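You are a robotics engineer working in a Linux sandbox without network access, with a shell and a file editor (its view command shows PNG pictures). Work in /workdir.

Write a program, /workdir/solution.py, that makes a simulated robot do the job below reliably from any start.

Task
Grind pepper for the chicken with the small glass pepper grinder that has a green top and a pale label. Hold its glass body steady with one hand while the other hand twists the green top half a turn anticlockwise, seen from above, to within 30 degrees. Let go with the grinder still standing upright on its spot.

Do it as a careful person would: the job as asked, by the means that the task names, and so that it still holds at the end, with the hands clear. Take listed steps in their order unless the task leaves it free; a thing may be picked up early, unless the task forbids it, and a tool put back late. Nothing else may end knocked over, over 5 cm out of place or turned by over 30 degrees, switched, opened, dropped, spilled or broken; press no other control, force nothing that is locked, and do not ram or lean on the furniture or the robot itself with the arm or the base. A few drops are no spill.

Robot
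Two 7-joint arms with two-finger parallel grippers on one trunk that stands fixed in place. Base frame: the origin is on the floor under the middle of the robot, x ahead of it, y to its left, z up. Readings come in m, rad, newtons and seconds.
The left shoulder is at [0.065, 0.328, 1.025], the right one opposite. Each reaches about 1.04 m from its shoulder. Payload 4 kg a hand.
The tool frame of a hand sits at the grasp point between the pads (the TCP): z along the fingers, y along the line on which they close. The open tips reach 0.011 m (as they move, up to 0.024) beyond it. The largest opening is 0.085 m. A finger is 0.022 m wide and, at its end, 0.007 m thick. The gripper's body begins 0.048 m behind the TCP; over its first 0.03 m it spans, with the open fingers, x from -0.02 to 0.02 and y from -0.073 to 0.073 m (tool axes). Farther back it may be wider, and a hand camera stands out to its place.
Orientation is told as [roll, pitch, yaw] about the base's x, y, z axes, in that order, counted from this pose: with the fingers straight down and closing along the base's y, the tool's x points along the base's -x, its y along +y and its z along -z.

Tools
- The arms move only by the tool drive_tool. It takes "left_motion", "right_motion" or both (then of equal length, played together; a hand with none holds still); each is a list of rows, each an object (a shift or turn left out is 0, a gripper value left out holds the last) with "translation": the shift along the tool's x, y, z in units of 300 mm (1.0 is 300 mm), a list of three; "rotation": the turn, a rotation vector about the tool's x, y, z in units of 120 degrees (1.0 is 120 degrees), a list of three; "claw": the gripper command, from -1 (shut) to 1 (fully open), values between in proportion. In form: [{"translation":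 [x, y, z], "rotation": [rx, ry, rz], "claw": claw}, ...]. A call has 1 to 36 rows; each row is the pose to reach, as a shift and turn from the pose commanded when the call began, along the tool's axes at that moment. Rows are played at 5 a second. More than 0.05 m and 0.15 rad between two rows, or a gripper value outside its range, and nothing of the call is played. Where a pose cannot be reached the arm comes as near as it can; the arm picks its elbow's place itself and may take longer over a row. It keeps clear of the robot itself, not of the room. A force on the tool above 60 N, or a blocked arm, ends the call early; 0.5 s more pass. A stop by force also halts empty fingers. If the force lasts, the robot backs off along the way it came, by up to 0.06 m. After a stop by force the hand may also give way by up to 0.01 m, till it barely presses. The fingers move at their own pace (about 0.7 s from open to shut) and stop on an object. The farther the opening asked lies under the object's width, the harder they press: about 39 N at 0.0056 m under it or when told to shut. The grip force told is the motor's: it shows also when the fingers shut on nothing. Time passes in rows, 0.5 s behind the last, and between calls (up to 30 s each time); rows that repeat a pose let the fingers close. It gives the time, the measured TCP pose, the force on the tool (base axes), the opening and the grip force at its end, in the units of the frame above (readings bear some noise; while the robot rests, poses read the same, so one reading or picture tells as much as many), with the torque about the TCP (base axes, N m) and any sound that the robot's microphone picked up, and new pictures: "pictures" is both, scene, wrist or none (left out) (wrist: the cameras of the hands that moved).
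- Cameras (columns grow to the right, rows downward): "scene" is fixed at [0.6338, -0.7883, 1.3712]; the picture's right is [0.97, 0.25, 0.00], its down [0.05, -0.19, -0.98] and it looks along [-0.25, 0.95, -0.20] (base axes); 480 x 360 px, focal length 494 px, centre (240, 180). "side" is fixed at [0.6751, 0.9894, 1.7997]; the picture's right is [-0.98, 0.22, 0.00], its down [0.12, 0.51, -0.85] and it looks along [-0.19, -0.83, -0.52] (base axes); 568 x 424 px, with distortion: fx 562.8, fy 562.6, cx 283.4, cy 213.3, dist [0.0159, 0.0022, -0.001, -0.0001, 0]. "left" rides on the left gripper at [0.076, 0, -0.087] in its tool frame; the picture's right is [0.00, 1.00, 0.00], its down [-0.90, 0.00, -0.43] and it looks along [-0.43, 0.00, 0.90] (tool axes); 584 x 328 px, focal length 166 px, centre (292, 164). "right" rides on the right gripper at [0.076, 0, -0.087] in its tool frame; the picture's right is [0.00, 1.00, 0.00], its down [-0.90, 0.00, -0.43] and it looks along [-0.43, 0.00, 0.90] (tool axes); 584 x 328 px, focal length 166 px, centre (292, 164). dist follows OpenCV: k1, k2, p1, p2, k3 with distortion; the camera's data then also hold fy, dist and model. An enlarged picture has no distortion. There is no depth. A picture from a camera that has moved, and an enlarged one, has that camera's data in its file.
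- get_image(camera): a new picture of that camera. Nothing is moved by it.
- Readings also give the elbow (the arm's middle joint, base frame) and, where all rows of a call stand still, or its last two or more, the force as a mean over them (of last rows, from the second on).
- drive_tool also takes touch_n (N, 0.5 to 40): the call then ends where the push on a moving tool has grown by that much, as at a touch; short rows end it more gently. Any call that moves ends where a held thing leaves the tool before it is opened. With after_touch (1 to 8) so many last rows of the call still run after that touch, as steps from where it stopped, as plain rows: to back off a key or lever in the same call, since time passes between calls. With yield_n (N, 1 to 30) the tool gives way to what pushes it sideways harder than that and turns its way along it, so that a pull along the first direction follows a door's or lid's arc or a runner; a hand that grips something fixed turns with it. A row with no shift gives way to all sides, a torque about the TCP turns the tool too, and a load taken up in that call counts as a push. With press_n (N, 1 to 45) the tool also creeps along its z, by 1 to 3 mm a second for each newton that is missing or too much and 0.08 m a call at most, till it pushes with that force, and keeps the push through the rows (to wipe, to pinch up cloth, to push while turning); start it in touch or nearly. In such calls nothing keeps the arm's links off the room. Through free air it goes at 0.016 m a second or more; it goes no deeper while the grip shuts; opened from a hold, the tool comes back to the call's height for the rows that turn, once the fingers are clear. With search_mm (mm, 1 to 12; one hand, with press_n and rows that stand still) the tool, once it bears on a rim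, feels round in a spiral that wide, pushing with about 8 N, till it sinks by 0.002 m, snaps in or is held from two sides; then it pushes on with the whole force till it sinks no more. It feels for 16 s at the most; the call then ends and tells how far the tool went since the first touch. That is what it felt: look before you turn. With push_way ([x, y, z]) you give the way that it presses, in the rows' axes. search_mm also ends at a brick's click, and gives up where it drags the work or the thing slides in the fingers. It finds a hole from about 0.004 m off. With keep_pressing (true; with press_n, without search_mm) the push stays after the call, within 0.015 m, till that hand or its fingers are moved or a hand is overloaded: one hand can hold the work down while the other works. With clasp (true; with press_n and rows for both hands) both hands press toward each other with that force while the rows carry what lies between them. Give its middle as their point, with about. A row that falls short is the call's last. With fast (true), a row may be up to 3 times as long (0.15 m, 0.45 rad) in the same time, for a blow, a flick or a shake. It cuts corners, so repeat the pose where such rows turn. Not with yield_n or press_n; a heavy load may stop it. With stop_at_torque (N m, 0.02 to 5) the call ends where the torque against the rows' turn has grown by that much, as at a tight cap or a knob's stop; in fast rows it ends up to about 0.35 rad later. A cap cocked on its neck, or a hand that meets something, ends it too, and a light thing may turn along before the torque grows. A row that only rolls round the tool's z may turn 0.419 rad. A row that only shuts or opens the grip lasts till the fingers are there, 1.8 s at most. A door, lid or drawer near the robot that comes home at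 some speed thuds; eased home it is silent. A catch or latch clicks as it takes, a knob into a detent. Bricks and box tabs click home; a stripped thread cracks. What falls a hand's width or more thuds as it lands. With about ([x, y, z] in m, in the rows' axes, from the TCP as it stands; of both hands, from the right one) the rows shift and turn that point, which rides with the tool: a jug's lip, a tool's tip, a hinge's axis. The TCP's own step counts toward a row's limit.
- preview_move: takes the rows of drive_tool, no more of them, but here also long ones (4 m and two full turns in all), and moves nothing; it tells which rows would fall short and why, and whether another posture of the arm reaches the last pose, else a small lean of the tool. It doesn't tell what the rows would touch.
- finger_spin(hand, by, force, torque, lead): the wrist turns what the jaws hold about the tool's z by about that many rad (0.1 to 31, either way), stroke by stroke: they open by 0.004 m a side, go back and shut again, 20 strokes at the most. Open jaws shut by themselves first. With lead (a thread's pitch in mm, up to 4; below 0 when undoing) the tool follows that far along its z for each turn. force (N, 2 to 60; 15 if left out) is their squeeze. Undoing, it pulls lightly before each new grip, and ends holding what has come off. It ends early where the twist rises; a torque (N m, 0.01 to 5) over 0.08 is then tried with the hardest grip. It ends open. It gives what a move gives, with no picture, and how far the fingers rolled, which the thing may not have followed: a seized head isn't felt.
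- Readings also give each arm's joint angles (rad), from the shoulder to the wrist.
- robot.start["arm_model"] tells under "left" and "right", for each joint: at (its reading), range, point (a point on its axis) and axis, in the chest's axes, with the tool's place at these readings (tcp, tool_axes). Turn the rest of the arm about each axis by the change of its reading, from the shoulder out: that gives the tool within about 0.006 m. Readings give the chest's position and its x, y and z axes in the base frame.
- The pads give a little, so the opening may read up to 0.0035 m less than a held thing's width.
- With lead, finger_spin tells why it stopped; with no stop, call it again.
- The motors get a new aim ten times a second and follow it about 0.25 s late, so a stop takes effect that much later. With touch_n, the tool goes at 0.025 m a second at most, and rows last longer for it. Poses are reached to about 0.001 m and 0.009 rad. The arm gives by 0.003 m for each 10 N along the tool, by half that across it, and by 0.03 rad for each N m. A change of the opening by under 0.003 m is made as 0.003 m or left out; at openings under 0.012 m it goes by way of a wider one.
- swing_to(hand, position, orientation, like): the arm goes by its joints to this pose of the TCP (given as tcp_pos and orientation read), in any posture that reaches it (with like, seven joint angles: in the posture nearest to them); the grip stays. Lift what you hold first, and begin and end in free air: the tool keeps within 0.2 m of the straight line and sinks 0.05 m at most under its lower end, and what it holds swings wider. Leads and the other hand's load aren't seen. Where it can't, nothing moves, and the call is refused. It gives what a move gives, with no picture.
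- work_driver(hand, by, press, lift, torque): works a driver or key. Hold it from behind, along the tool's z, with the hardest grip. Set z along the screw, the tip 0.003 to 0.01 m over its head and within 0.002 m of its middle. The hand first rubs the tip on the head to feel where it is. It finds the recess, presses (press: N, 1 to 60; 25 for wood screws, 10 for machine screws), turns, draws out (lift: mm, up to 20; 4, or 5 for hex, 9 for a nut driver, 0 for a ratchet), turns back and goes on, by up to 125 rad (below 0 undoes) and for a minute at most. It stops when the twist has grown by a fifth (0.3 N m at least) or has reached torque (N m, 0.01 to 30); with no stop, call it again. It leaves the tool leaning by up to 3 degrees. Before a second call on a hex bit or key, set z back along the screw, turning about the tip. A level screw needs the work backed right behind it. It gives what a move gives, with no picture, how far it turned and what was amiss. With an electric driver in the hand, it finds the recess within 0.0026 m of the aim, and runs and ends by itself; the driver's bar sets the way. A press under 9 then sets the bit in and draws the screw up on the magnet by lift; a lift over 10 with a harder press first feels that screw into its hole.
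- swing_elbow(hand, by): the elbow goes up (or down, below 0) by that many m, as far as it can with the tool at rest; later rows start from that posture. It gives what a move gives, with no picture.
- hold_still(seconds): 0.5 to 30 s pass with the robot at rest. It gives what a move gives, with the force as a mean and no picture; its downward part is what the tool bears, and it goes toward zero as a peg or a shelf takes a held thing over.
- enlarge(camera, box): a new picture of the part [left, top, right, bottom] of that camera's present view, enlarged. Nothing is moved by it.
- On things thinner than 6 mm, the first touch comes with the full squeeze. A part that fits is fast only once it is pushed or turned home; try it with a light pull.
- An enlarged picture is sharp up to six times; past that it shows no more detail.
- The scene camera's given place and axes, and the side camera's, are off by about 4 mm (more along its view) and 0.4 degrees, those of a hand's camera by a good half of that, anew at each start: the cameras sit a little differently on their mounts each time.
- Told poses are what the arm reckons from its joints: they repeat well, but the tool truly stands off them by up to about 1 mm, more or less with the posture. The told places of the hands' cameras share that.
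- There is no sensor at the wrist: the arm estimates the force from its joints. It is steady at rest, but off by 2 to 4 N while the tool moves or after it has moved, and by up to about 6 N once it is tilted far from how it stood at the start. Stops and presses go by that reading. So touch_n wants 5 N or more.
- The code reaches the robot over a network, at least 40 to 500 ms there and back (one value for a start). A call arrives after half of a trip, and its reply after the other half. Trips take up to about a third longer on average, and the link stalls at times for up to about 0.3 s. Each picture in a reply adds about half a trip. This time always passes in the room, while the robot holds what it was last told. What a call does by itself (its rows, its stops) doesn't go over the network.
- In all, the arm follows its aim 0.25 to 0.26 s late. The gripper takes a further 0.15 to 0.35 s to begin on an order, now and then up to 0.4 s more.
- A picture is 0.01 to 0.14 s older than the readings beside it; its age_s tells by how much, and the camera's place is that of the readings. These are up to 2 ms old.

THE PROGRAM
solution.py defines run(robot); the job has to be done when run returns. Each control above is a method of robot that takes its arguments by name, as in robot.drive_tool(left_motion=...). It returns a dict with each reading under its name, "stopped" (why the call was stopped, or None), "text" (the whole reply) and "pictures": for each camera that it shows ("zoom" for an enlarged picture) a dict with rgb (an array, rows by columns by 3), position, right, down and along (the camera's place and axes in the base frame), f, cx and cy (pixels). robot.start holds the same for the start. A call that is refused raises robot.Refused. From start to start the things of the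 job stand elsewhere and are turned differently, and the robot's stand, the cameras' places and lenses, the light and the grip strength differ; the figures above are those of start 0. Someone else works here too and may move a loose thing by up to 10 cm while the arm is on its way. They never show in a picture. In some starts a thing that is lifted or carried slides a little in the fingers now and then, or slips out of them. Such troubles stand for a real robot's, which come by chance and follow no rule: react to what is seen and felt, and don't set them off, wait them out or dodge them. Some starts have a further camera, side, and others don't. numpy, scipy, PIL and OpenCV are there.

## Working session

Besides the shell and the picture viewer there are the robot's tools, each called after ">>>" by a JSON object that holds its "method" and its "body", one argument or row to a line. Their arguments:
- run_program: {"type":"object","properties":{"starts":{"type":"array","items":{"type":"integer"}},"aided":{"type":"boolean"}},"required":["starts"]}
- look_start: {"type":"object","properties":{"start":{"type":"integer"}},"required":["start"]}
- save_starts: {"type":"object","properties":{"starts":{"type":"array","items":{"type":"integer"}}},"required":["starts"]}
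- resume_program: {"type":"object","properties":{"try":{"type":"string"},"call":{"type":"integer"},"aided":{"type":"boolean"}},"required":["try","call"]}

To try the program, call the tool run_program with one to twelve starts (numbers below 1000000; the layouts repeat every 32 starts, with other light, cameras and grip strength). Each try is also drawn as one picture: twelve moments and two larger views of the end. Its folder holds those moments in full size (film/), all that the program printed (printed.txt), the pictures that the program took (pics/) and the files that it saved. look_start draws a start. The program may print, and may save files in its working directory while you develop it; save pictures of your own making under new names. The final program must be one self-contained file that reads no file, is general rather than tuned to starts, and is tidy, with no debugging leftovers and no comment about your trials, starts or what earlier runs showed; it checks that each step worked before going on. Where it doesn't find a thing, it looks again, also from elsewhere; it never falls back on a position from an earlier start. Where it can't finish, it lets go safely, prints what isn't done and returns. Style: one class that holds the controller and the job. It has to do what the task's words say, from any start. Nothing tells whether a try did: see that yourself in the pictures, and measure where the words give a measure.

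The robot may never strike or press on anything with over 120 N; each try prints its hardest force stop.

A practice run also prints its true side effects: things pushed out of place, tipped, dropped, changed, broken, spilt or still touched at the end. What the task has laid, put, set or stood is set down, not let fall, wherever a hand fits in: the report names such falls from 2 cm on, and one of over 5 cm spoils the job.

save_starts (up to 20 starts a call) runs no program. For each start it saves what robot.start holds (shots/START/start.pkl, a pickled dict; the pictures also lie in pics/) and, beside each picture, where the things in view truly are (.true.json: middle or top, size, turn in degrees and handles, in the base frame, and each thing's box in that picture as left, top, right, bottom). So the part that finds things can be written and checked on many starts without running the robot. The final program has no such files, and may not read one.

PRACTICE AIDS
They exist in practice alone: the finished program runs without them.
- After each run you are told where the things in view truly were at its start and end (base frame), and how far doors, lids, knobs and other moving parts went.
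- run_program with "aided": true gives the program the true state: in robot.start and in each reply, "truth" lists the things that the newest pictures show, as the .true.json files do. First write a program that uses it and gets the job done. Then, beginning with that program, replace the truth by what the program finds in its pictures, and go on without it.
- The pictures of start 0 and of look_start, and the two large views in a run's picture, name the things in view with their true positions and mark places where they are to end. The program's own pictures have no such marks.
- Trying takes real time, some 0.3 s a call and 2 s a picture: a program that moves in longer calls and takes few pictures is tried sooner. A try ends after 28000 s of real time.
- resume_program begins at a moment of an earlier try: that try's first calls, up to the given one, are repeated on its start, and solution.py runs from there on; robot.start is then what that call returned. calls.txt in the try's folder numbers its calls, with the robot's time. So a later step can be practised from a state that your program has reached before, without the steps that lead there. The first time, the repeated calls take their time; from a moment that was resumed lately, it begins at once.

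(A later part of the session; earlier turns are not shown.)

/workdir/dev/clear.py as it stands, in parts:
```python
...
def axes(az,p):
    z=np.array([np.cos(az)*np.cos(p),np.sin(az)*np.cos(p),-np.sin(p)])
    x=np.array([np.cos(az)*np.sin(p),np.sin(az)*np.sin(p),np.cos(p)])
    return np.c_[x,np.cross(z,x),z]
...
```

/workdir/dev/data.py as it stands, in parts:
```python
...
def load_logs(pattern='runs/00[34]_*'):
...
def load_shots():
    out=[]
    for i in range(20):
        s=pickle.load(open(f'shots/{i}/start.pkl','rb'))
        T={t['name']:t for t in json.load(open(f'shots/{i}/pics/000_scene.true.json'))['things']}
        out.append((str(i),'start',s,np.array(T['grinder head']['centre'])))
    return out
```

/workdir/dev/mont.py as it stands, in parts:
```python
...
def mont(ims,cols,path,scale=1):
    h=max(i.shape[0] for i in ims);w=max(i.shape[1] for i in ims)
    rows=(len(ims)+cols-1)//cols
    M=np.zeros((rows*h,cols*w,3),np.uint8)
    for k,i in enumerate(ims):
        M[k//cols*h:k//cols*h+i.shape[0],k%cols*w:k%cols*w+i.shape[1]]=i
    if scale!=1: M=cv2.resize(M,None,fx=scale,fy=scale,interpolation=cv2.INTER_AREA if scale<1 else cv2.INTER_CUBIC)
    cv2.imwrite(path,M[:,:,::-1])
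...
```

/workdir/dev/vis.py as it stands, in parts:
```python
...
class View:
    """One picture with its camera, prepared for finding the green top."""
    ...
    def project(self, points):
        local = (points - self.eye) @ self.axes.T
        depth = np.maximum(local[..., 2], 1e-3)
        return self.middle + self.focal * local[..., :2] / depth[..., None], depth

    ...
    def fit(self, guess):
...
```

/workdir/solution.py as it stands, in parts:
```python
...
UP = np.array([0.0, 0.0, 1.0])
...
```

```bash
cd /workdir && ls && cat solution.py && cat dev/vis.py && cat dev/t1.py && cat dev/data.py && ls runs
```

```text
dev
pics
runs
shots
solution.py
start0
import math, pickle
import numpy as np
from scipy.optimize import least_squares
from scipy.spatial.transform import Rotation as Rot

DOWN = np.diag([-1.0, 1.0, -1.0])
UP = np.array([0.0, 0.0, 1.0])
D = math.radians
HOLD, TWIST = "right", "left"
HOLD_PITCH, TWIST_PITCH = D(4), D(20)
REACH = 0.715

def side_axes(heading, pitch):
    flat = np.array([math.cos(heading), math.sin(heading), 0.0])
    z = flat * math.cos(pitch) - UP * math.sin(pitch)
    x = flat * math.sin(pitch) + UP * math.cos(pitch)
    return np.column_stack([x, np.cross(z, x), z])

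class Job:
    def __init__(s, robot):
        s.robot = robot; s.state = dict(robot.start); s.log = []
        s.chest = np.array(robot.start["chest position"])
    def take(s, r, tag=''):
        s.state.update({k: v for k, v in r.items() if k != 'pictures'})
        print(tag, 'stop', r['stopped'], 't', r.get('clock'))
        for h in ('left', 'right'):
            print('   ', h, s.state[h+'_tcp_pos'], 'F', s.state[h+'_wrist_force'], 'T', s.state[h+'_torque'], 'w', s.state[h+'_grip_width'], s.state[h+'_gripper_force'], 'q', s.state[h+'_joint angles'], 'el', s.state[h+'_elbow'])
        extra=[l for l in r['text'].split('\n') if not l.startswith(('left_','right_','chest','clock','left joints','right joints'))]
        if extra: print('    TEXT',extra)
        if r.get('pictures'):
            s.log.append((tag, r))
            T={t['name']:t for t in r.get('truth',[])}
            if 'grinder head' in T and 'pepper grinder' in T:
                print('    truth', T['pepper grinder']['centre'], T['pepper grinder']['yaw'], T['pepper grinder']['tilt'], T['grinder head']['centre'], T['grinder head']['now'])
                s.cap=np.array(T['grinder head']['centre'])
        return r
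    def pose(s, hand):
        return np.array(s.state[hand + "_tcp_pos"]), Rot.from_euler("xyz", s.state[hand + "_orientation"]).as_matrix() @ DOWN
    def fk(s, hand, q):
        m = s.robot.start["arm_model"][hand]
        R, t, pts = np.eye(3), np.zeros(3), []
        for a, a0, p, ax in zip(q, m["at"], np.array(m["point"]), np.array(m["axis"])):
            pts.append(R @ p + t + s.chest)
            Rj = Rot.from_rotvec(ax / np.linalg.norm(ax) * (a - a0)).as_matrix()
            t = t + R @ (p - Rj @ p); R = R @ Rj
        return R @ m["tcp"] + t + s.chest, R @ np.array(m["tool_axes"]).T, pts
    def ik(s, hand, p, R):
        m = s.robot.start["arm_model"][hand]
        lo, hi = np.array(m["range"]).T
        best = None
        for q5 in (-1.0, 1.0):
          for q6 in (-0.8, 0.8):
            q0 = np.array([0, 0.6, 0, 1.5, q5, q6, -q5])
            def res(q):
                tp, tR, _ = s.fk(hand, q)
                return np.r_[100 * (tp - p), 30 * Rot.from_matrix(tR @ R.T).as_rotvec(), 0.3*q[2], 0.03*q[4], 0.03*q[6]]
            f = least_squares(res, q0, bounds=(lo + .05, hi - .05), max_nfev=60)
            if best is None or f.cost < best.cost: best = f
        return best.x, best.cost
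    def swing(s, hand, p, R):
        q, c = s.ik(hand, p, R); print('ik', hand, q.round(2), c)
        e = Rot.from_matrix(R @ DOWN).as_euler('xyz')
        s.take(s.robot.swing_to(hand=hand, position=list(map(float, p)), orientation=list(map(float, e)), like=list(map(float, q))), 'swing')
    def move(s, tag, step=0.04, turn=0.12, claw=None, settle=1, **goals):
        extra = {k: goals.pop(k) for k in list(goals) if k not in ('left', 'right')}
        n = 1; rel = {}
        for h, (p, R) in goals.items():
            p0, R0 = s.pose(h)
            rel[h] = R0.T @ (p - p0), Rot.from_matrix(R0.T @ R).as_rotvec()
            n = max(n, math.ceil(np.linalg.norm(rel[h][0]) / step), math.ceil(np.linalg.norm(rel[h][1]) / turn))
        args = {}
        for h, (d, w) in rel.items():
            rows = [{"translation": (d * k / n / .3).tolist(), "rotation": (w * k / n / D(120)).tolist()} for k in list(range(1, n + 1)) + [n] * settle]
            if claw is not None:
                for r in rows: r['claw'] = claw
            args[h + '_motion'] = rows
        r = s.take(s.robot.drive_tool(**args, **extra), tag)
        for h, (p, R) in goals.items():
            p0, R0 = s.pose(h); print('    err', h, (1000*(p0 - p)).round(1), Rot.from_matrix(R0 @ R.T).as_rotvec().round(3))
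        return r
    def grip(s, hand, width, tag='grip', **kw):
        c = max(-1, min(1, 2 * width / .085 - 1))
        return s.take(s.robot.drive_tool(**{hand + '_motion': [{'claw': c}] * 3}, **kw), tag)
    def span(s, hand, p, pitch):
        sh = np.array(s.robot.start['arm_model'][hand]['point'][1]) + s.chest
        hs = np.radians(np.arange(-120, 121))
        ok = [h for h in hs if np.linalg.norm(p - .312 * side_axes(h, pitch)[:, 2] - sh) < REACH]
        return ok[0], ok[-1]
    def run(s):
        s.take(s.robot.start, 'start')
        cap = s.cap
        hh = min(D(80), s.span(HOLD, cap - .069 * UP, HOLD_PITCH)[1])
        a, b = s.span(TWIST, cap, TWIST_PITCH)
        a = max(a, D(-65)); b = min(b, hh - D(100))
        n = math.ceil(math.pi / (b - a) - 1e-6); b = a + math.pi / n
        print('plan', np.degrees([hh, a, b]), n)
        Rh = side_axes(hh, HOLD_PITCH); Ra = side_axes(a, TWIST_PITCH); Rb = side_axes(b, TWIST_PITCH)
        s.swing(HOLD, np.array([.48, -.33, 1.22]), side_axes(D(30), D(30)))
        s.swing(TWIST, np.array([.48, .22, 1.22]), side_axes(D(-35), D(30)))
        s.move('look', left=s.pose('left'), right=s.pose('right'), pictures='both')
        s.move('above', right=(s.cap - .13 * Rh[:, 2] + .05 * UP, Rh), left=(s.cap - .15 * Ra[:, 2] + .03*UP, Ra), pictures='both')
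        s.move('standoff', right=(s.cap - .069 * UP - .09 * Rh[:, 2], Rh), left=(s.cap - .11 * Ra[:, 2], Ra), pictures='both')
        rng=np.random.default_rng(int(s.robot.start['pictures']['scene']['position'][0]*1e4))
        def err():
            a=rng.uniform(0,6.28); e=np.array([.0035*np.cos(a),.0035*np.sin(a),rng.uniform(-.003,.003)]); print('INJECT',e.round(4)); return e
        cap = s.cap+err()
        s.move('hold in', step=.02, right=(cap - .069 * UP - .004 * Rh[:, 2], Rh), pictures='both')
        s.grip(HOLD, 0, pictures='both')
        cap = s.cap + .002 * UP+err()
        s.grip(TWIST, .072, pictures='none')
        s.move('twist in', step=.02, left=(cap, Ra), pictures='both')
        for k in range(n):
            s.grip(TWIST, 0, pictures='wrist' if k==0 else 'none')
            s.move('stroke', turn=.08, left=(cap, Rb), pictures='none')
            s.grip(TWIST, .068, pictures='wrist' if k in (0,n-1) else 'none')
            if k < n - 1: s.move('back', left=(cap, Ra), right=s.pose('right'), pictures='wrist') if k==0 else s.move('back', left=(cap, Ra), pictures='none')
        s.move('twist out', step=.03, left=(cap - .12 * Rb[:, 2], Rb), pictures='wrist')
        s.grip(HOLD, .085, pictures='none')
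        s.move('hold out', step=.03, right=(cap - .069 * UP - .12 * Rh[:, 2], Rh), pictures='both')
        pickle.dump(s.log, open('log.pkl', 'wb'))

def run(robot):
    Job(robot).run()
import math, cv2, numpy as np
from scipy.ndimage import map_coordinates
UP = np.array([0.0, 0.0, 1.0])
CAP_RADIUS = 0.026
CAP_HEIGHT = 0.039

class View:
    """One picture with its camera, prepared for finding the green top."""

    def __init__(self, name, picture):
        self.name = name
        self.eye = np.asarray(picture["position"], float)
        self.axes = np.array([picture["right"], picture["down"], picture["along"]], float)
        self.focal = float(picture["f"])
        self.middle = np.array([picture["cx"], picture["cy"]], float) - 0.5
        rgb = np.asarray(picture["rgb"], np.float32)
        if picture.get("dist") is not None:
            lens = np.array([[self.focal, 0, self.middle[0]], [0, picture["fy"], self.middle[1]], [0, 0, 1]])
            plain = lens.copy()
            plain[1, 1] = self.focal
            rgb = cv2.undistort(rgb, lens, np.asarray(picture["dist"], float), None, plain)
        self.rgb = cv2.GaussianBlur(rgb, (0, 0), 0.8)
        self.green = self.greenness(self.rgb)

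    @staticmethod
    def greenness(rgb):
        """0 to 1 for each pixel, after taking out the colour cast of the grey things in view."""
        log = np.log(rgb + 10)
        chroma = log[..., 1:2] - log[..., 0::2]
        brightest = rgb.max(axis=2)
        lit = chroma[(rgb.min(axis=2) > 20) & (brightest < 245)]
        cast = np.zeros(2)
        for band in (0.3, 0.2, 0.12):
            grey = lit[np.abs(lit - cast).max(axis=1) < band]
            if len(grey) > 100:
                cast = np.median(grey, axis=0)
        over_red, over_blue = np.moveaxis(chroma - cast, 2, 0)
        green = np.minimum(over_red + 0.1 * over_blue, over_blue)
        return (np.clip((green - 0.03) / 0.14, 0, 1) * (brightest < 230)).astype(np.float32)

    def project(self, points):
        local = (points - self.eye) @ self.axes.T
        depth = np.maximum(local[..., 2], 1e-3)
        return self.middle + self.focal * local[..., :2] / depth[..., None], depth

    def likeness(self, places):
        """For each place: how much greener a top standing there looks than what is around it."""
        pixel, depth = self.project(places)
        radius = self.focal * CAP_RADIUS / depth
        sums = cv2.integral(self.green)
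        size = np.array(self.green.shape[::-1])

        def box(half):
            low = np.clip(np.rint(pixel + 0.5 - half[:, None]), 0, size).astype(int)
            high = np.clip(np.rint(pixel + 0.5 + half[:, None]), 0, size).astype(int)
            total = (sums[high[:, 1], high[:, 0]] - sums[low[:, 1], high[:, 0]]
                     - sums[high[:, 1], low[:, 0]] + sums[low[:, 1], low[:, 0]])
            return total, (high - low).prod(axis=1)

        inner, _ = box(0.85 * radius)
        near, near_area = box(1.25 * radius)
        wide, wide_area = box(1.9 * radius)
        score = inner / (1.7 * radius) ** 2 - 2 * (wide - near) / np.maximum(wide_area - near_area, 1)
        return np.where(depth > 0.05, np.clip(score, 0, 1), 0)

    def outline(self, centre):
        """Points of the top that make its outline here, as offsets from its centre, and their outward normals."""
        angle = np.linspace(0, 2 * math.pi, 48, endpoint=False)
        ring = np.column_stack([np.cos(angle), np.sin(angle), 0 * angle])
        corners = CAP_RADIUS * ring + UP * CAP_HEIGHT / 2
        sight = self.eye - centre
        if sight[2] < 1.1 * np.linalg.norm(sight[:2]):
            corners = np.vstack([corners, SKIRT * ring - UP * CAP_HEIGHT / 2])
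        pixel, _ = self.project(centre + corners)
        hull = cv2.convexHull(pixel.astype(np.float32), returnPoints=False)[:, 0]
        hull = np.append(hull, hull[0])
        length = np.append(0, np.cumsum(np.linalg.norm(np.diff(pixel[hull], axis=0), axis=1)))
        along = np.linspace(0, length[-1], 72, endpoint=False)
        points = np.column_stack([np.interp(along, length, axis) for axis in corners[hull].T])
        pixel, _ = self.project(centre + points)
        tangent = np.roll(pixel, -1, axis=0) - np.roll(pixel, 1, axis=0)
        normal = tangent[:, ::-1] * [1, -1] / np.linalg.norm(tangent, axis=1, keepdims=True)
        return points, normal * np.sign(np.sum(normal * (pixel - pixel.mean(axis=0))))

    def edges(self, centre, span, fine):
        points, normal = self.outline(centre)
        pixel, depth = self.project(centre + points)
        steps = np.arange(-span, span + 0.1, 0.25)
        path = (pixel[:, None] + steps[:, None] * normal[:, None]).astype(np.float32)
        def drop(image, w):
            a, b = (path + side * w * normal[:, None].astype(np.float32) for side in (-1, 1))
            return (cv2.remap(image, a, None, cv2.INTER_LINEAR, borderMode=cv2.BORDER_REPLICATE)
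                    - cv2.remap(image, b, None, cv2.INTER_LINEAR, borderMode=cv2.BORDER_REPLICATE))
        strength = drop(self.green, 1.5)
        weight = np.clip(strength.max(axis=1), 0, 0.5) * 2
        if fine:
            strength = np.linalg.norm(drop(self.rgb, 0.75), axis=2) * np.clip(strength, 0, None)**POW
        else:
            strength = strength * (1 - 0.3 * (steps / span) ** 2)
        miss = steps[strength.argmax(axis=1)]
        ray = (pixel - self.middle) / self.focal
        slope = (normal @ self.axes[:2] - np.sum(normal * ray, axis=1, keepdims=True) * self.axes[2])
        return miss, weight, slope * (self.focal / depth)[:, None]

    def fit(self, guess):
        centre = np.array(guess, float)
        radius = self.focal * CAP_RADIUS / self.project(centre)[1]
        for span, fine in [(0.5 * radius, False)] * 3 + [(0.25 * radius, False)] * 2 + [(2.5, FINE)] * 3:
            span = max(span, 2.5)
            miss, weight, slope = self.edges(centre, span, fine)
            shift = np.zeros(3)
            for scale in (0.8, 0.5, 0.3, 0.3):
                w = weight / (1 + ((miss - slope @ shift) / (scale * span)) ** 2) ** 2
                normal = slope.T @ (slope * w[:, None])
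                shift = np.linalg.solve(normal + np.eye(3) / 0.01 ** 2, slope.T @ (w * miss))
            centre += shift
        support = np.mean(weight * (np.abs(miss - slope @ shift) < 1.5))
        return centre, normal / 18, support
SKIRT=0.025; POW=1; FINE=True
def search(views):
    grid = np.mgrid[0.35:1.05:0.01, -0.45:0.45:0.01, 0.95:1.2:0.01].reshape(3, -1).T
    sc=np.array([v.likeness(grid) for v in views])
    tot=sc.sum(0)-0.5*sc.max(0)
    i=tot.argmax()
    far=np.linalg.norm(grid-grid[i],axis=1)>.08
    return grid[i], sc[:,i], tot[i], tot[far].max()
from data import *
import vis,time
from vis import *
from scipy.spatial.transform import Rotation as Rot
D=load_logs()
for s,tag,r,c in D:
    if tag=='look':
        t=time.time();V=[View(k,p) for k,p in r['pictures'].items()]
        g,sc,a,b=search(V); g2,sc2,a2,b2=search(V[1:])
        print(s,((g-c)*1000).round(),sc.round(2),round(a,2),round(b,2),'| wrists',((g2-c)*1000).round(),round(a2,2),round(b2,2),round(time.time()-t,2))
rng=np.random.default_rng(0)
res={}
for s,tag,r,c in D:
    for k in('left','right'):
        if k in r['pictures'] and (tag,k) in (('look','left'),('look','right'),('above','left'),('above','right'),('standoff','left'),('standoff','right'),('hold in','right'),('twist in','left'),('hold out','right'),('twist out','left')):
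            V=View(k,r['pictures'][k])
            e,I,sup=V.fit(c+rng.normal(0,.003,3))
            z=c-V.eye; z/=np.linalg.norm(z); x=V.axes[0]-z*(V.axes[0]@z); x/=np.linalg.norm(x); y=np.cross(z,x)
            res.setdefault((tag,k),[]).append(np.r_[np.array([x,y,z])@(e-c)*1000,sup])
for k,v in res.items():
    v=np.array(v); print(k,'mean',v.mean(0).round(2),'sd',v.std(0).round(2),'minsup',v[:,3].min().round(2))
for k in 'left','right':
  A=np.array(res['standoff',k]);B=np.array(res['twist in' if k=='left' else 'hold in',k]);print(k,(A-B).std(0).round(2))
import pickle,glob,json,numpy as np
def load_logs(pattern='runs/00[34]_*'):
    out=[]
    for d in sorted(glob.glob(pattern)):
        try: L=pickle.load(open(d+'/log.pkl','rb'))
        except Exception: continue
        for tag,r in L:
            T={t['name']:t for t in r.get('truth',[])}
            if 'grinder head' in T: out.append((d.split('start')[1],tag,r,np.array(T['grinder head']['centre'])))
    return out
def load_shots():
    out=[]
    for i in range(20):
        s=pickle.load(open(f'shots/{i}/start.pkl','rb'))
        T={t['name']:t for t in json.load(open(f'shots/{i}/pics/000_scene.true.json'))['things']}
        out.append((str(i),'start',s,np.array(T['grinder head']['centre'])))
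    return out
002_start2
003_start0
004_start1
004_start11
004_start12
004_start13
004_start17
004_start18
004_start19
004_start3
004_start5
004_start6
004_start7
004_start8
```

```bash
cd /workdir && cat dev/mont.py; ls runs/003_start0 runs/003_start0/pics | head -70; cat shots/0/pics/000_scene.true.json | head -80; cat runs/003_start0/calls.txt
```

```text
import pickle,numpy as np,cv2,sys
def mont(ims,cols,path,scale=1):
    h=max(i.shape[0] for i in ims);w=max(i.shape[1] for i in ims)
    rows=(len(ims)+cols-1)//cols
    M=np.zeros((rows*h,cols*w,3),np.uint8)
    for k,i in enumerate(ims):
        M[k//cols*h:k//cols*h+i.shape[0],k%cols*w:k%cols*w+i.shape[1]]=i
    if scale!=1: M=cv2.resize(M,None,fx=scale,fy=scale,interpolation=cv2.INTER_AREA if scale<1 else cv2.INTER_CUBIC)
    cv2.imwrite(path,M[:,:,::-1])
if __name__=='__main__':
    S=[pickle.load(open(f'shots/{i}/start.pkl','rb')) for i in range(20)]
    for c in ['scene','side','right','left']:
        ims=[]
        for i,s in enumerate(S):
            im=s['pictures'][c]['rgb'].copy(); cv2.putText(im,str(i),(5,20),0,0.7,(255,255,0),2); ims.append(im)
        mont(ims,4,f'dev/m_{c}.png',0.85 if c!='scene' else 1)
runs/003_start0:
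calls.txt
film
film.png
log.pkl
pics
printed.txt
solution.py

runs/003_start0/pics:
000_left.json
000_left.png
000_right.json
000_right.png
000_scene.json
000_scene.png
000_side.json
000_side.png
005_left.json
005_left.png
005_right.json
005_right.png
005_scene.json
005_scene.png
006_left.json
006_left.png
006_right.json
006_right.png
006_scene.json
006_scene.png
007_left.json
007_left.png
007_right.json
007_right.png
007_scene.json
007_scene.png
008_right.json
008_right.png
008_scene.json
008_scene.png
009_right.json
009_right.png
009_scene.json
009_scene.png
011_left.json
011_left.png
011_scene.json
011_scene.png
012_left.json
012_left.png
013_left.json
013_left.png
015_left.json
015_left.png
017_left.json
017_left.png
019_left.json
019_left.png
020_left.json
020_left.png
023_left.json
023_left.png
024_left.json
024_left.png
025_left.json
025_left.png
028_left.json
028_left.png
029_left.json
029_left.png
{"time_s": 0.0, "things": [{"name": "pepper grinder", "centre": [0.608, -0.053, 0.985], "size": [0.061, 0.061, 0.122], "yaw": 173.0, "tilt": 0, "foot_top_z": [0.924, 1.046], "box": [322, 294, 363, 360]}, {"name": "grinder head", "centre": [0.608, -0.053, 1.061], "handles": [[0.608, -0.053, 1.06]], "moves": "turns", "axis": [0.0, 0.0, 1.0], "pivot": [0.608, -0.053, 0.923], "now": -0.0, "shut_open": [0.0, 360.0], "box": [327, 264, 363, 300]}, {"name": "chicken breast", "centre": [0.546, 0.286, 0.935], "corners": [[0.607, 0.246, 0.933], [0.567, 0.371, 0.929], [0.483, 0.347, 0.926], [0.534, 0.179, 0.929]], "top_z": 0.954, "box": [297, 256, 344, 292]}, {"name": "chicken breast", "centre": [0.542, 0.417, 0.929], "corners": [[0.633, 0.451, 0.932], [0.634, 0.475, 0.924], [0.458, 0.42, 0.928], [0.483, 0.36, 0.927]], "top_z": 0.942, "box": [292, 246, 365, 261]}, {"name": "baking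 sheet", "centre": [0.619, 0.276, 0.932], "size": [0.42, 0.265, 0.025], "yaw": -72.0, "tilt": 2, "foot_top_z": [0.914, 0.951], "box": [284, 242, 458, 322]}, {"name": "chicken breast", "centre": [0.655, 0.355, 0.935], "corners": [[0.724, 0.3, 0.934], [0.673, 0.443, 0.928], [0.586, 0.392, 0.929], [0.619, 0.273, 0.932]], "top_z": 0.954, "box": [340, 250, 404, 278]}, {"name": "chicken breast", "centre": [0.606, 0.143, 0.938], "corners": [[0.666, 0.102, 0.936], [0.628, 0.246, 0.932], [0.543, 0.172, 0.934], [0.571, 0.066, 0.941]], "top_z": 0.956, "box": [312, 284, 380, 312]}, {"name": "brown dish", "centre": [0.614, 0.564, 0.928], "size": [0.114, 0.114, 0.028], "yaw": -90.0, "tilt": 0, "foot_top_z": [0.914, 0.942], "box": [336, 228, 378, 243]}, {"name": "chicken breast", "centre": [0.701, 0.201, 0.936], "corners": [[0.762, 0.159, 0.934], [0.73, 0.286, 0.934], [0.632, 0.256, 0.935], [0.681, 0.099, 0.931]], "top_z": 0.953, "box": [362, 275, 430, 311]}, {"name": "hot water knob", "centre": [0.779, 0.452, 1.173], "handles": [[0.769, 0.452, 1.173]], "moves": "turns", "axis": [1.0, 0.0, 0.0], "pivot": [0.79, 0.452, 1.173], "now": 0.0, "shut_open": [0.0, 90.0], "box": [422, 153, 436, 169]}, {"name": "carton cap", "centre": [0.662, 0.669, 1.088], "size": [0.031, 0.031, 0.013], "yaw": -90.0, "tilt": 0, "foot_top_z": [1.081, 1.094], "box": [371, 173, 382, 179]}]}1 7.0 s swing_to
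2 13.4 s swing_to
3 14.5 s drive_tool
4 17.5 s drive_tool
5 19.4 s drive_tool
6 21.6 s drive_tool
7 24.1 s drive_tool
8 26.0 s drive_tool
9 28.2 s drive_tool
10 30.6 s drive_tool
11 33.6 s drive_tool
12 35.4 s drive_tool
13 37.8 s drive_tool
14 39.9 s drive_tool
15 42.9 s drive_tool
16 44.7 s drive_tool
17 47.0 s drive_tool
18 48.9 s drive_tool
19 51.9 s drive_tool
20 53.7 s drive_tool
21 56.0 s drive_tool
22 57.9 s drive_tool
23 60.9 s drive_tool
24 62.8 s drive_tool
25 67.4 s drive_tool
26 69.3 s drive_tool
27 71.0 s drive_tool
```

View /workdir/start0/pics/000_scene.png

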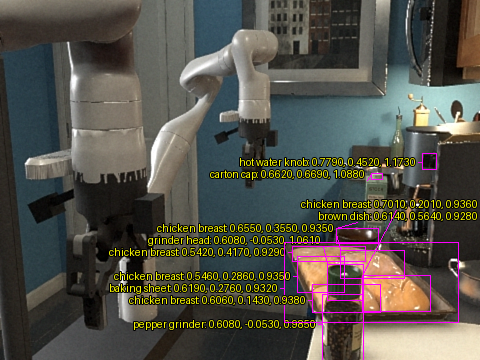

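```bash
cd /workdir && cat > dev/t2.py <<'E'
from data import *
import vis
from vis import *
from mont import mont
D=load_logs()
ims=[]
for s,tag,r,c in D:
    if s not in('0','5'): continue
    for k in('left','right'):
        if k in r['pictures'] and (tag,k) in (('above','left'),('above','right'),('standoff','left'),('standoff','right'),('hold in','right'),('twist in','left')):
            V=View(k,r['pictures'][k])
            p,d=V.project(c); rad=V.focal*.026/d
            h=int(rad*1.9); x0,y0=int(p[0])-h,int(p[1])-h
            im=np.asarray(r['pictures'][k]['rgb'])
            sc=360/(2*h)
            M=np.array([[sc,0,-x0*sc],[0,sc,-y0*sc]],float)
            im=cv2.warpAffine(im,M,(360,360),flags=cv2.INTER_CUBIC)
            im=(255*(im/255.)**.6).astype(np.uint8)
            a=np.linspace(0,6.28,40)
            for z,R,col in((1.076,.026,(255,0,0)),(1.046,.026,(255,255,0))):
                P=np.column_stack([c[0]+R*np.cos(a),c[1]+R*np.sin(a),z+0*a])
                q=(V.project(P)[0]-[x0,y0])*sc
                for u in q: cv2.circle(im,(int(u[0]),int(u[1])),1,col,-1)
            cv2.putText(im,tag+' '+k,(5,20),0,.6,(255,255,255),2)
            ims.append(im)
mont(ims,4,'dev/o.png')
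E
PYTHONPATH=dev python3 dev/t2.py
```

```text
Traceback (most recent call last):
  File "/workdir/dev/t2.py", line 2, in <module>
    import vis
  File "/workdir/dev/vis.py", line 1, in <module>
    import math, cv2, numpy as np
ModuleNotFoundError: No module named 'cv2'
```

View /workdir/dev/o.png

```text
The path /workdir/dev/o.png does not exist. Please provide a valid path.
```

```bash
cd /workdir && which -a python python3; for p in $(which -a python python3); do $p -c "import cv2,sys;print(sys.executable,cv2.__version__)"; done; echo $PYTHONPATH; python dev/t2.py
```

```text
/bin/python
/bin/python3
```

View /workdir/dev/o.png

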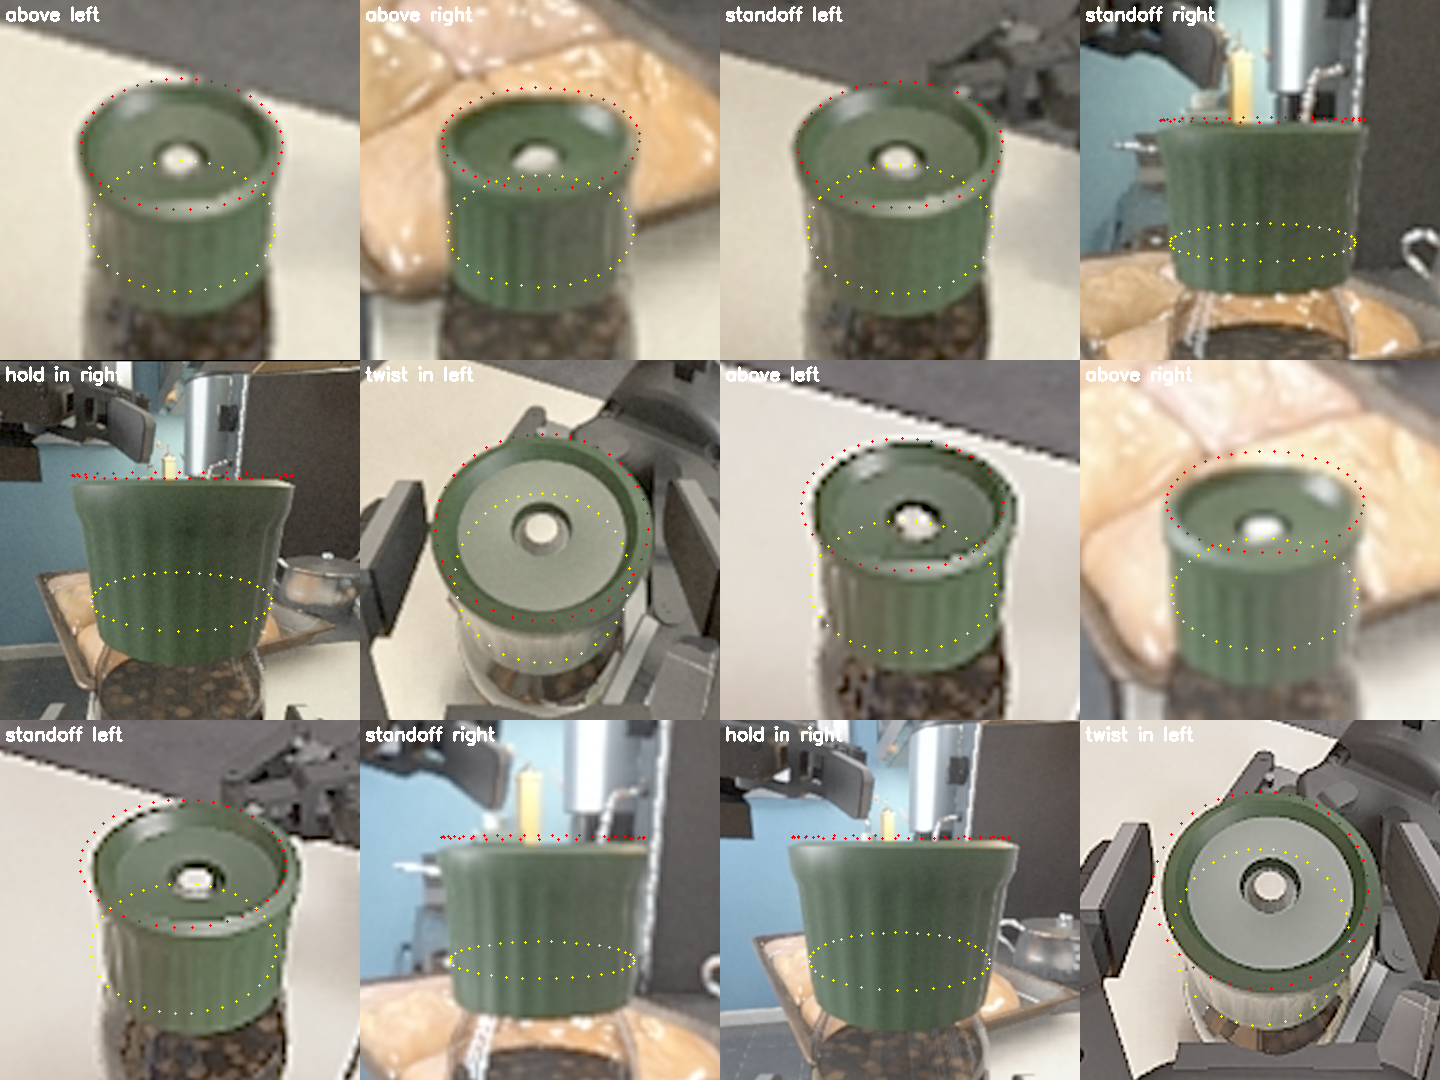

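```bash
cd /workdir && cat > dev/t3.py <<'E'
from data import *
import math
D=math.radians; UP=np.array([0,0,1.])
def side_axes(heading, pitch):
    flat = np.array([math.cos(heading), math.sin(heading), 0.0])
    z = flat * math.cos(pitch) - UP * math.sin(pitch)
    x = flat * math.sin(pitch) + UP * math.cos(pitch)
    return np.column_stack([x, np.cross(z, x), z])
S=load_shots()
st=S[0][2]
sh={h:np.array(st['arm_model'][h]['point'][1])+st['chest position'] for h in('left','right')}
print(sh)
def span(hand,p,pitch,R):
    hs=np.arange(-120,121)
    ok=[h for h in hs if np.linalg.norm(p-.312*side_axes(D(h),pitch)[:,2]-sh[hand])<R]
    return (ok[0],ok[-1]) if ok else (0,-1)
def plan(c,R=.715,sep=100):
    hh=min(80,span('right',c-.069*UP,D(4),R)[1])
    pitch=np.interp(np.linalg.norm(c-sh['left']),[.65,.92],[35,20])
    a,b=span('left',c,D(pitch),R)
    return hh,max(a,-65),min(b,hh-sep),round(pitch)
for s,_,st,c in S: print(s,c,st['chest position'],plan(c), 'side' in st['pictures'])
for R in .715,.73:
  print(R)
  for x in np.arange(.45,1.0,.05):
    print('%.2f'%x,' '.join('%4d'%(lambda p:p[2]-p[1])(plan(np.array([x,y,1.061]),R)) for y in np.arange(-.35,.11,.05)))
E
python dev/t3.py
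```

```text
{'left': array([0.065, 0.328, 1.025]), 'right': array([ 0.0653, -0.3285,  1.025 ])}
0 [ 0.608 -0.053  1.061] [0.0001, 0.0001, 1.025] (80, -65, -20, 34) True
1 [ 0.545 -0.138  1.061] [0.0001, -0.0002, 1.0248] (80, -65, -20, 34) True
2 [ 0.654 -0.135  1.061] [0.0, 0.0, 1.0247] (80, -65, -20, 29) True
3 [ 0.749 -0.171  1.061] [0.0001, 0.0, 1.0247] (80, -65, -20, 24) True
4 [ 0.706 -0.063  1.061] [0.0001, -0.0001, 1.0247] (80, -65, -20, 29) True
5 [0.546 0.011 1.061] [0.0002, 0.0001, 1.0245] (80, -65, -20, 35) True
6 [ 0.868 -0.11   1.061] [0.0001, 0.0001, 1.0249] (np.int64(72), np.int64(-64), np.int64(-28), 20) True
7 [ 0.77  -0.234  1.061] [0.0, -0.0002, 1.0248] (80, -65, -20, 21) True
8 [ 0.738 -0.101  1.061] [-0.0, 0.0001, 1.0248] (80, -65, -20, 27) True
9 [ 0.832 -0.094  1.061] [-0.0, 0.0001, 1.0248] (np.int64(79), -65, np.int64(-21), 22) True
10 [ 0.659 -0.133  1.061] [0.0002, -0.0001, 1.0247] (80, -65, -20, 29) True
11 [ 0.583 -0.191  1.061] [0.0002, 0.0001, 1.0247] (80, -65, -20, 30) True
12 [ 0.661 -0.087  1.061] [0.0001, 0.0001, 1.0248] (80, -65, -20, 31) True
13 [ 0.629 -0.049  1.061] [-0.0002, -0.0001, 1.0248] (80, -65, -20, 33) True
14 [ 0.608 -0.23   1.061] [0.0, -0.0, 1.0249] (80, -65, -20, 28) True
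15 [ 0.808 -0.057  1.061] [-0.0, -0.0, 1.0248] (80, -65, -20, 25) True
16 [ 0.694 -0.038  1.061] [0.0, -0.0002, 1.0249] (80, -65, -20, 31) True
17 [ 0.779 -0.237  1.061] [0.0, -0.0001, 1.0248] (80, -65, -20, 20) True
18 [ 0.803 -0.066  1.061] [-0.0001, 0.0001, 1.0248] (80, -65, -20, 25) True
19 [ 0.863 -0.088  1.061] [0.0001, 0.0, 1.0248] (np.int64(74), -65, np.int64(-26), 21) True
0.715
0.45   45   45   45   45   45   45   45   45   45   45
0.50   45   45   45   45   45   45   45   45   45   45
0.55   45   45   45   45   45   45   45   45   45   45
0.60   45   45   45   45   45   45   45   45   45   45
0.65   45   45   45   45   45   45   45   45   45   45
0.70   45   45   45   45   45   45   45   45   45   45
0.75   42   45   45   45   45   45   45   45   45   45
0.80  -28   37   44   45   45   45   45   45   45   45
0.85  -36  -33   23   34   40   41   41   41   41   39
0.90  -45  -42  -39    5   17   23   27   28   27   25
0.95  -54  -51  -48  -46  -45   -6    1    4    4    1
0.73
0.45   45   45   45   45   45   45   45   45   45   45
0.50   45   45   45   45   45   45   45   45   45   45
0.55   45   45   45   45   45   45   45   45   45   45
0.60   45   45   45   45   45   45   45   45   45   45
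0.65   45   45   45   45   45   45   45   45   45   45
0.70   45   45   45   45   45   45   45   45   45   45
0.75   45   45   45   45   45   45   45   45   45   45
0.80   23   43   45   45   45   45   45   45   45   45
0.85  -34   15   32   40   42   44   44   44   44   42
0.90  -42  -39  -36   16   25   30   33   34   34   31
0.95  -51  -48  -45  -43   -6    5   10   12   12    9
```

```bash
cd /workdir && cat > dev/t4.py <<'E'
from data import *
import vis
from vis import *
D=load_logs()
K=(('look','left'),('look','right'),('above','left'),('above','right'),('standoff','left'),('standoff','right'),('hold in','right'),('twist in','left'),('hold out','right'),('twist out','left'),('look','scene'),('above','scene'))
VS=[(tag,k,View(k,r['pictures'][k]),c) for s,tag,r,c in D for k in r['pictures'] if (tag,k) in K]
def run(R,S,H,dz):
    vis.CAP_RADIUS=R; vis.SKIRT=S; vis.CAP_HEIGHT=H
    res={}; rng=np.random.default_rng(0)
    for tag,k,V,c in VS:
        c=c+UP*dz
        e,I,sup=V.fit(c+rng.normal(0,.003,3))
        z=c-V.eye; d=np.linalg.norm(z); z/=d; x=V.axes[0]-z*(V.axes[0]@z); x/=np.linalg.norm(x); y=np.cross(z,x)
        res.setdefault((tag,k),[]).append(np.r_[np.array([x,y,z])@(e-c)*1000,sup,d,1000*np.sqrt(z@np.linalg.inv(I+np.eye(3))@z)])
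    print(R,S,H,dz)
    for k,v in res.items():
        v=np.array(v); print('  %-22s'%(k,),'med',np.median(v,0).round(2),'sd',v.std(0)[:3].round(1),'minsup',v[:,3].min().round(2))
np.set_printoptions(suppress=True)
run(.0255,.0240,.038,-.0055)
run(.0252,.0240,.039,-.0055)
E
python dev/t4.py
```

```text
0.0255 0.024 0.038 -0.0055
  ('look', 'scene')      med [ 2.22 -2.14 16.06  0.94  0.82 40.11] sd [ 3.2  4.3 31.2] minsup 0.7
  ('look', 'right')      med [-0.3   0.57 -2.78  0.92  0.44 24.96] sd [ 1.8  2.3 13.2] minsup 0.76
  ('look', 'left')       med [ 1.21  0.13  3.17  0.94  0.53 31.21] sd [ 2.3  2.5 10.3] minsup 0.77
  ('above', 'scene')     med [ 1.6  -2.73 14.08  0.66  0.82 50.94] sd [ 4.3  4.1 17.7] minsup 0.0
  ('above', 'right')     med [0.24 0.16 4.58 0.87 0.26 9.04] sd [1.6 1.6 3.9] minsup 0.82
  ('above', 'left')      med [ 1.14 -0.   -5.01  0.83  0.27  9.81] sd [1.7 1.7 3.2] minsup 0.78
  ('standoff', 'right')  med [-0.33 -1.07 -0.76  0.81  0.17  4.89] sd [1.3 1.7 4.2] minsup 0.7
  ('standoff', 'left')   med [ 1.29 -0.16 -6.57  0.83  0.21  6.23] sd [1.7 1.6 3.1] minsup 0.74
  ('hold in', 'right')   med [-0.21 -0.76 -1.54  0.73  0.09  1.04] sd [1.4 1.5 2.3] minsup 0.6
  ('twist in', 'left')   med [ 1.15  0.69 -7.1   0.97  0.12  1.49] sd [1.6 1.5 2.9] minsup 0.86
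  ('hold out', 'right')  med [-0.08 -1.   -0.4   0.83  0.2   6.33] sd [1.3 1.8 4. ] minsup 0.76
  ('twist out', 'left')  med [ 0.96 -0.09 -4.63  0.91  0.22  6.3 ] sd [2.  1.6 3.2] minsup 0.85
0.0252 0.024 0.039 -0.0055
  ('look', 'scene')      med [ 2.38 -3.18 21.46  0.92  0.82 42.06] sd [ 3.2  4.3 29.3] minsup 0.7
  ('look', 'right')      med [-0.15  1.06  0.76  0.92  0.44 25.42] sd [ 1.8  2.3 13.3] minsup 0.75
  ('look', 'left')       med [ 1.3   0.26  5.06  0.94  0.53 31.27] sd [ 2.4  2.4 11. ] minsup 0.77
  ('above', 'scene')     med [ 1.94 -2.73 19.39  0.66  0.82 53.78] sd [ 3.2  4.  17.2] minsup 0.0
  ('above', 'right')     med [0.14 0.1  5.81 0.89 0.26 8.83] sd [1.6 1.6 3.8] minsup 0.82
  ('above', 'left')      med [ 1.13 -0.26 -3.76  0.82  0.27  9.9 ] sd [1.8 1.7 3.6] minsup 0.78
  ('standoff', 'right')  med [-0.48 -1.04  1.75  0.79  0.17  5.11] sd [1.3 1.7 4.6] minsup 0.65
  ('standoff', 'left')   med [ 1.59 -0.27 -4.87  0.81  0.21  6.45] sd [1.7 1.6 3.5] minsup 0.73
  ('hold in', 'right')   med [-0.43 -0.45 -0.19  0.78  0.09  1.08] sd [1.4 1.5 2.3] minsup 0.62
  ('twist in', 'left')   med [ 1.12  1.   -7.87  0.97  0.12  1.48] sd [1.6 1.5 2.9] minsup 0.83
  ('hold out', 'right')  med [-0.96 -1.43  3.45  0.8   0.2   6.94] sd [1.2 1.9 3.7] minsup 0.62
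  ('twist out', 'left')  med [ 1.18 -0.12 -3.7   0.9   0.22  6.47] sd [2.  1.6 3.1] minsup 0.85
```

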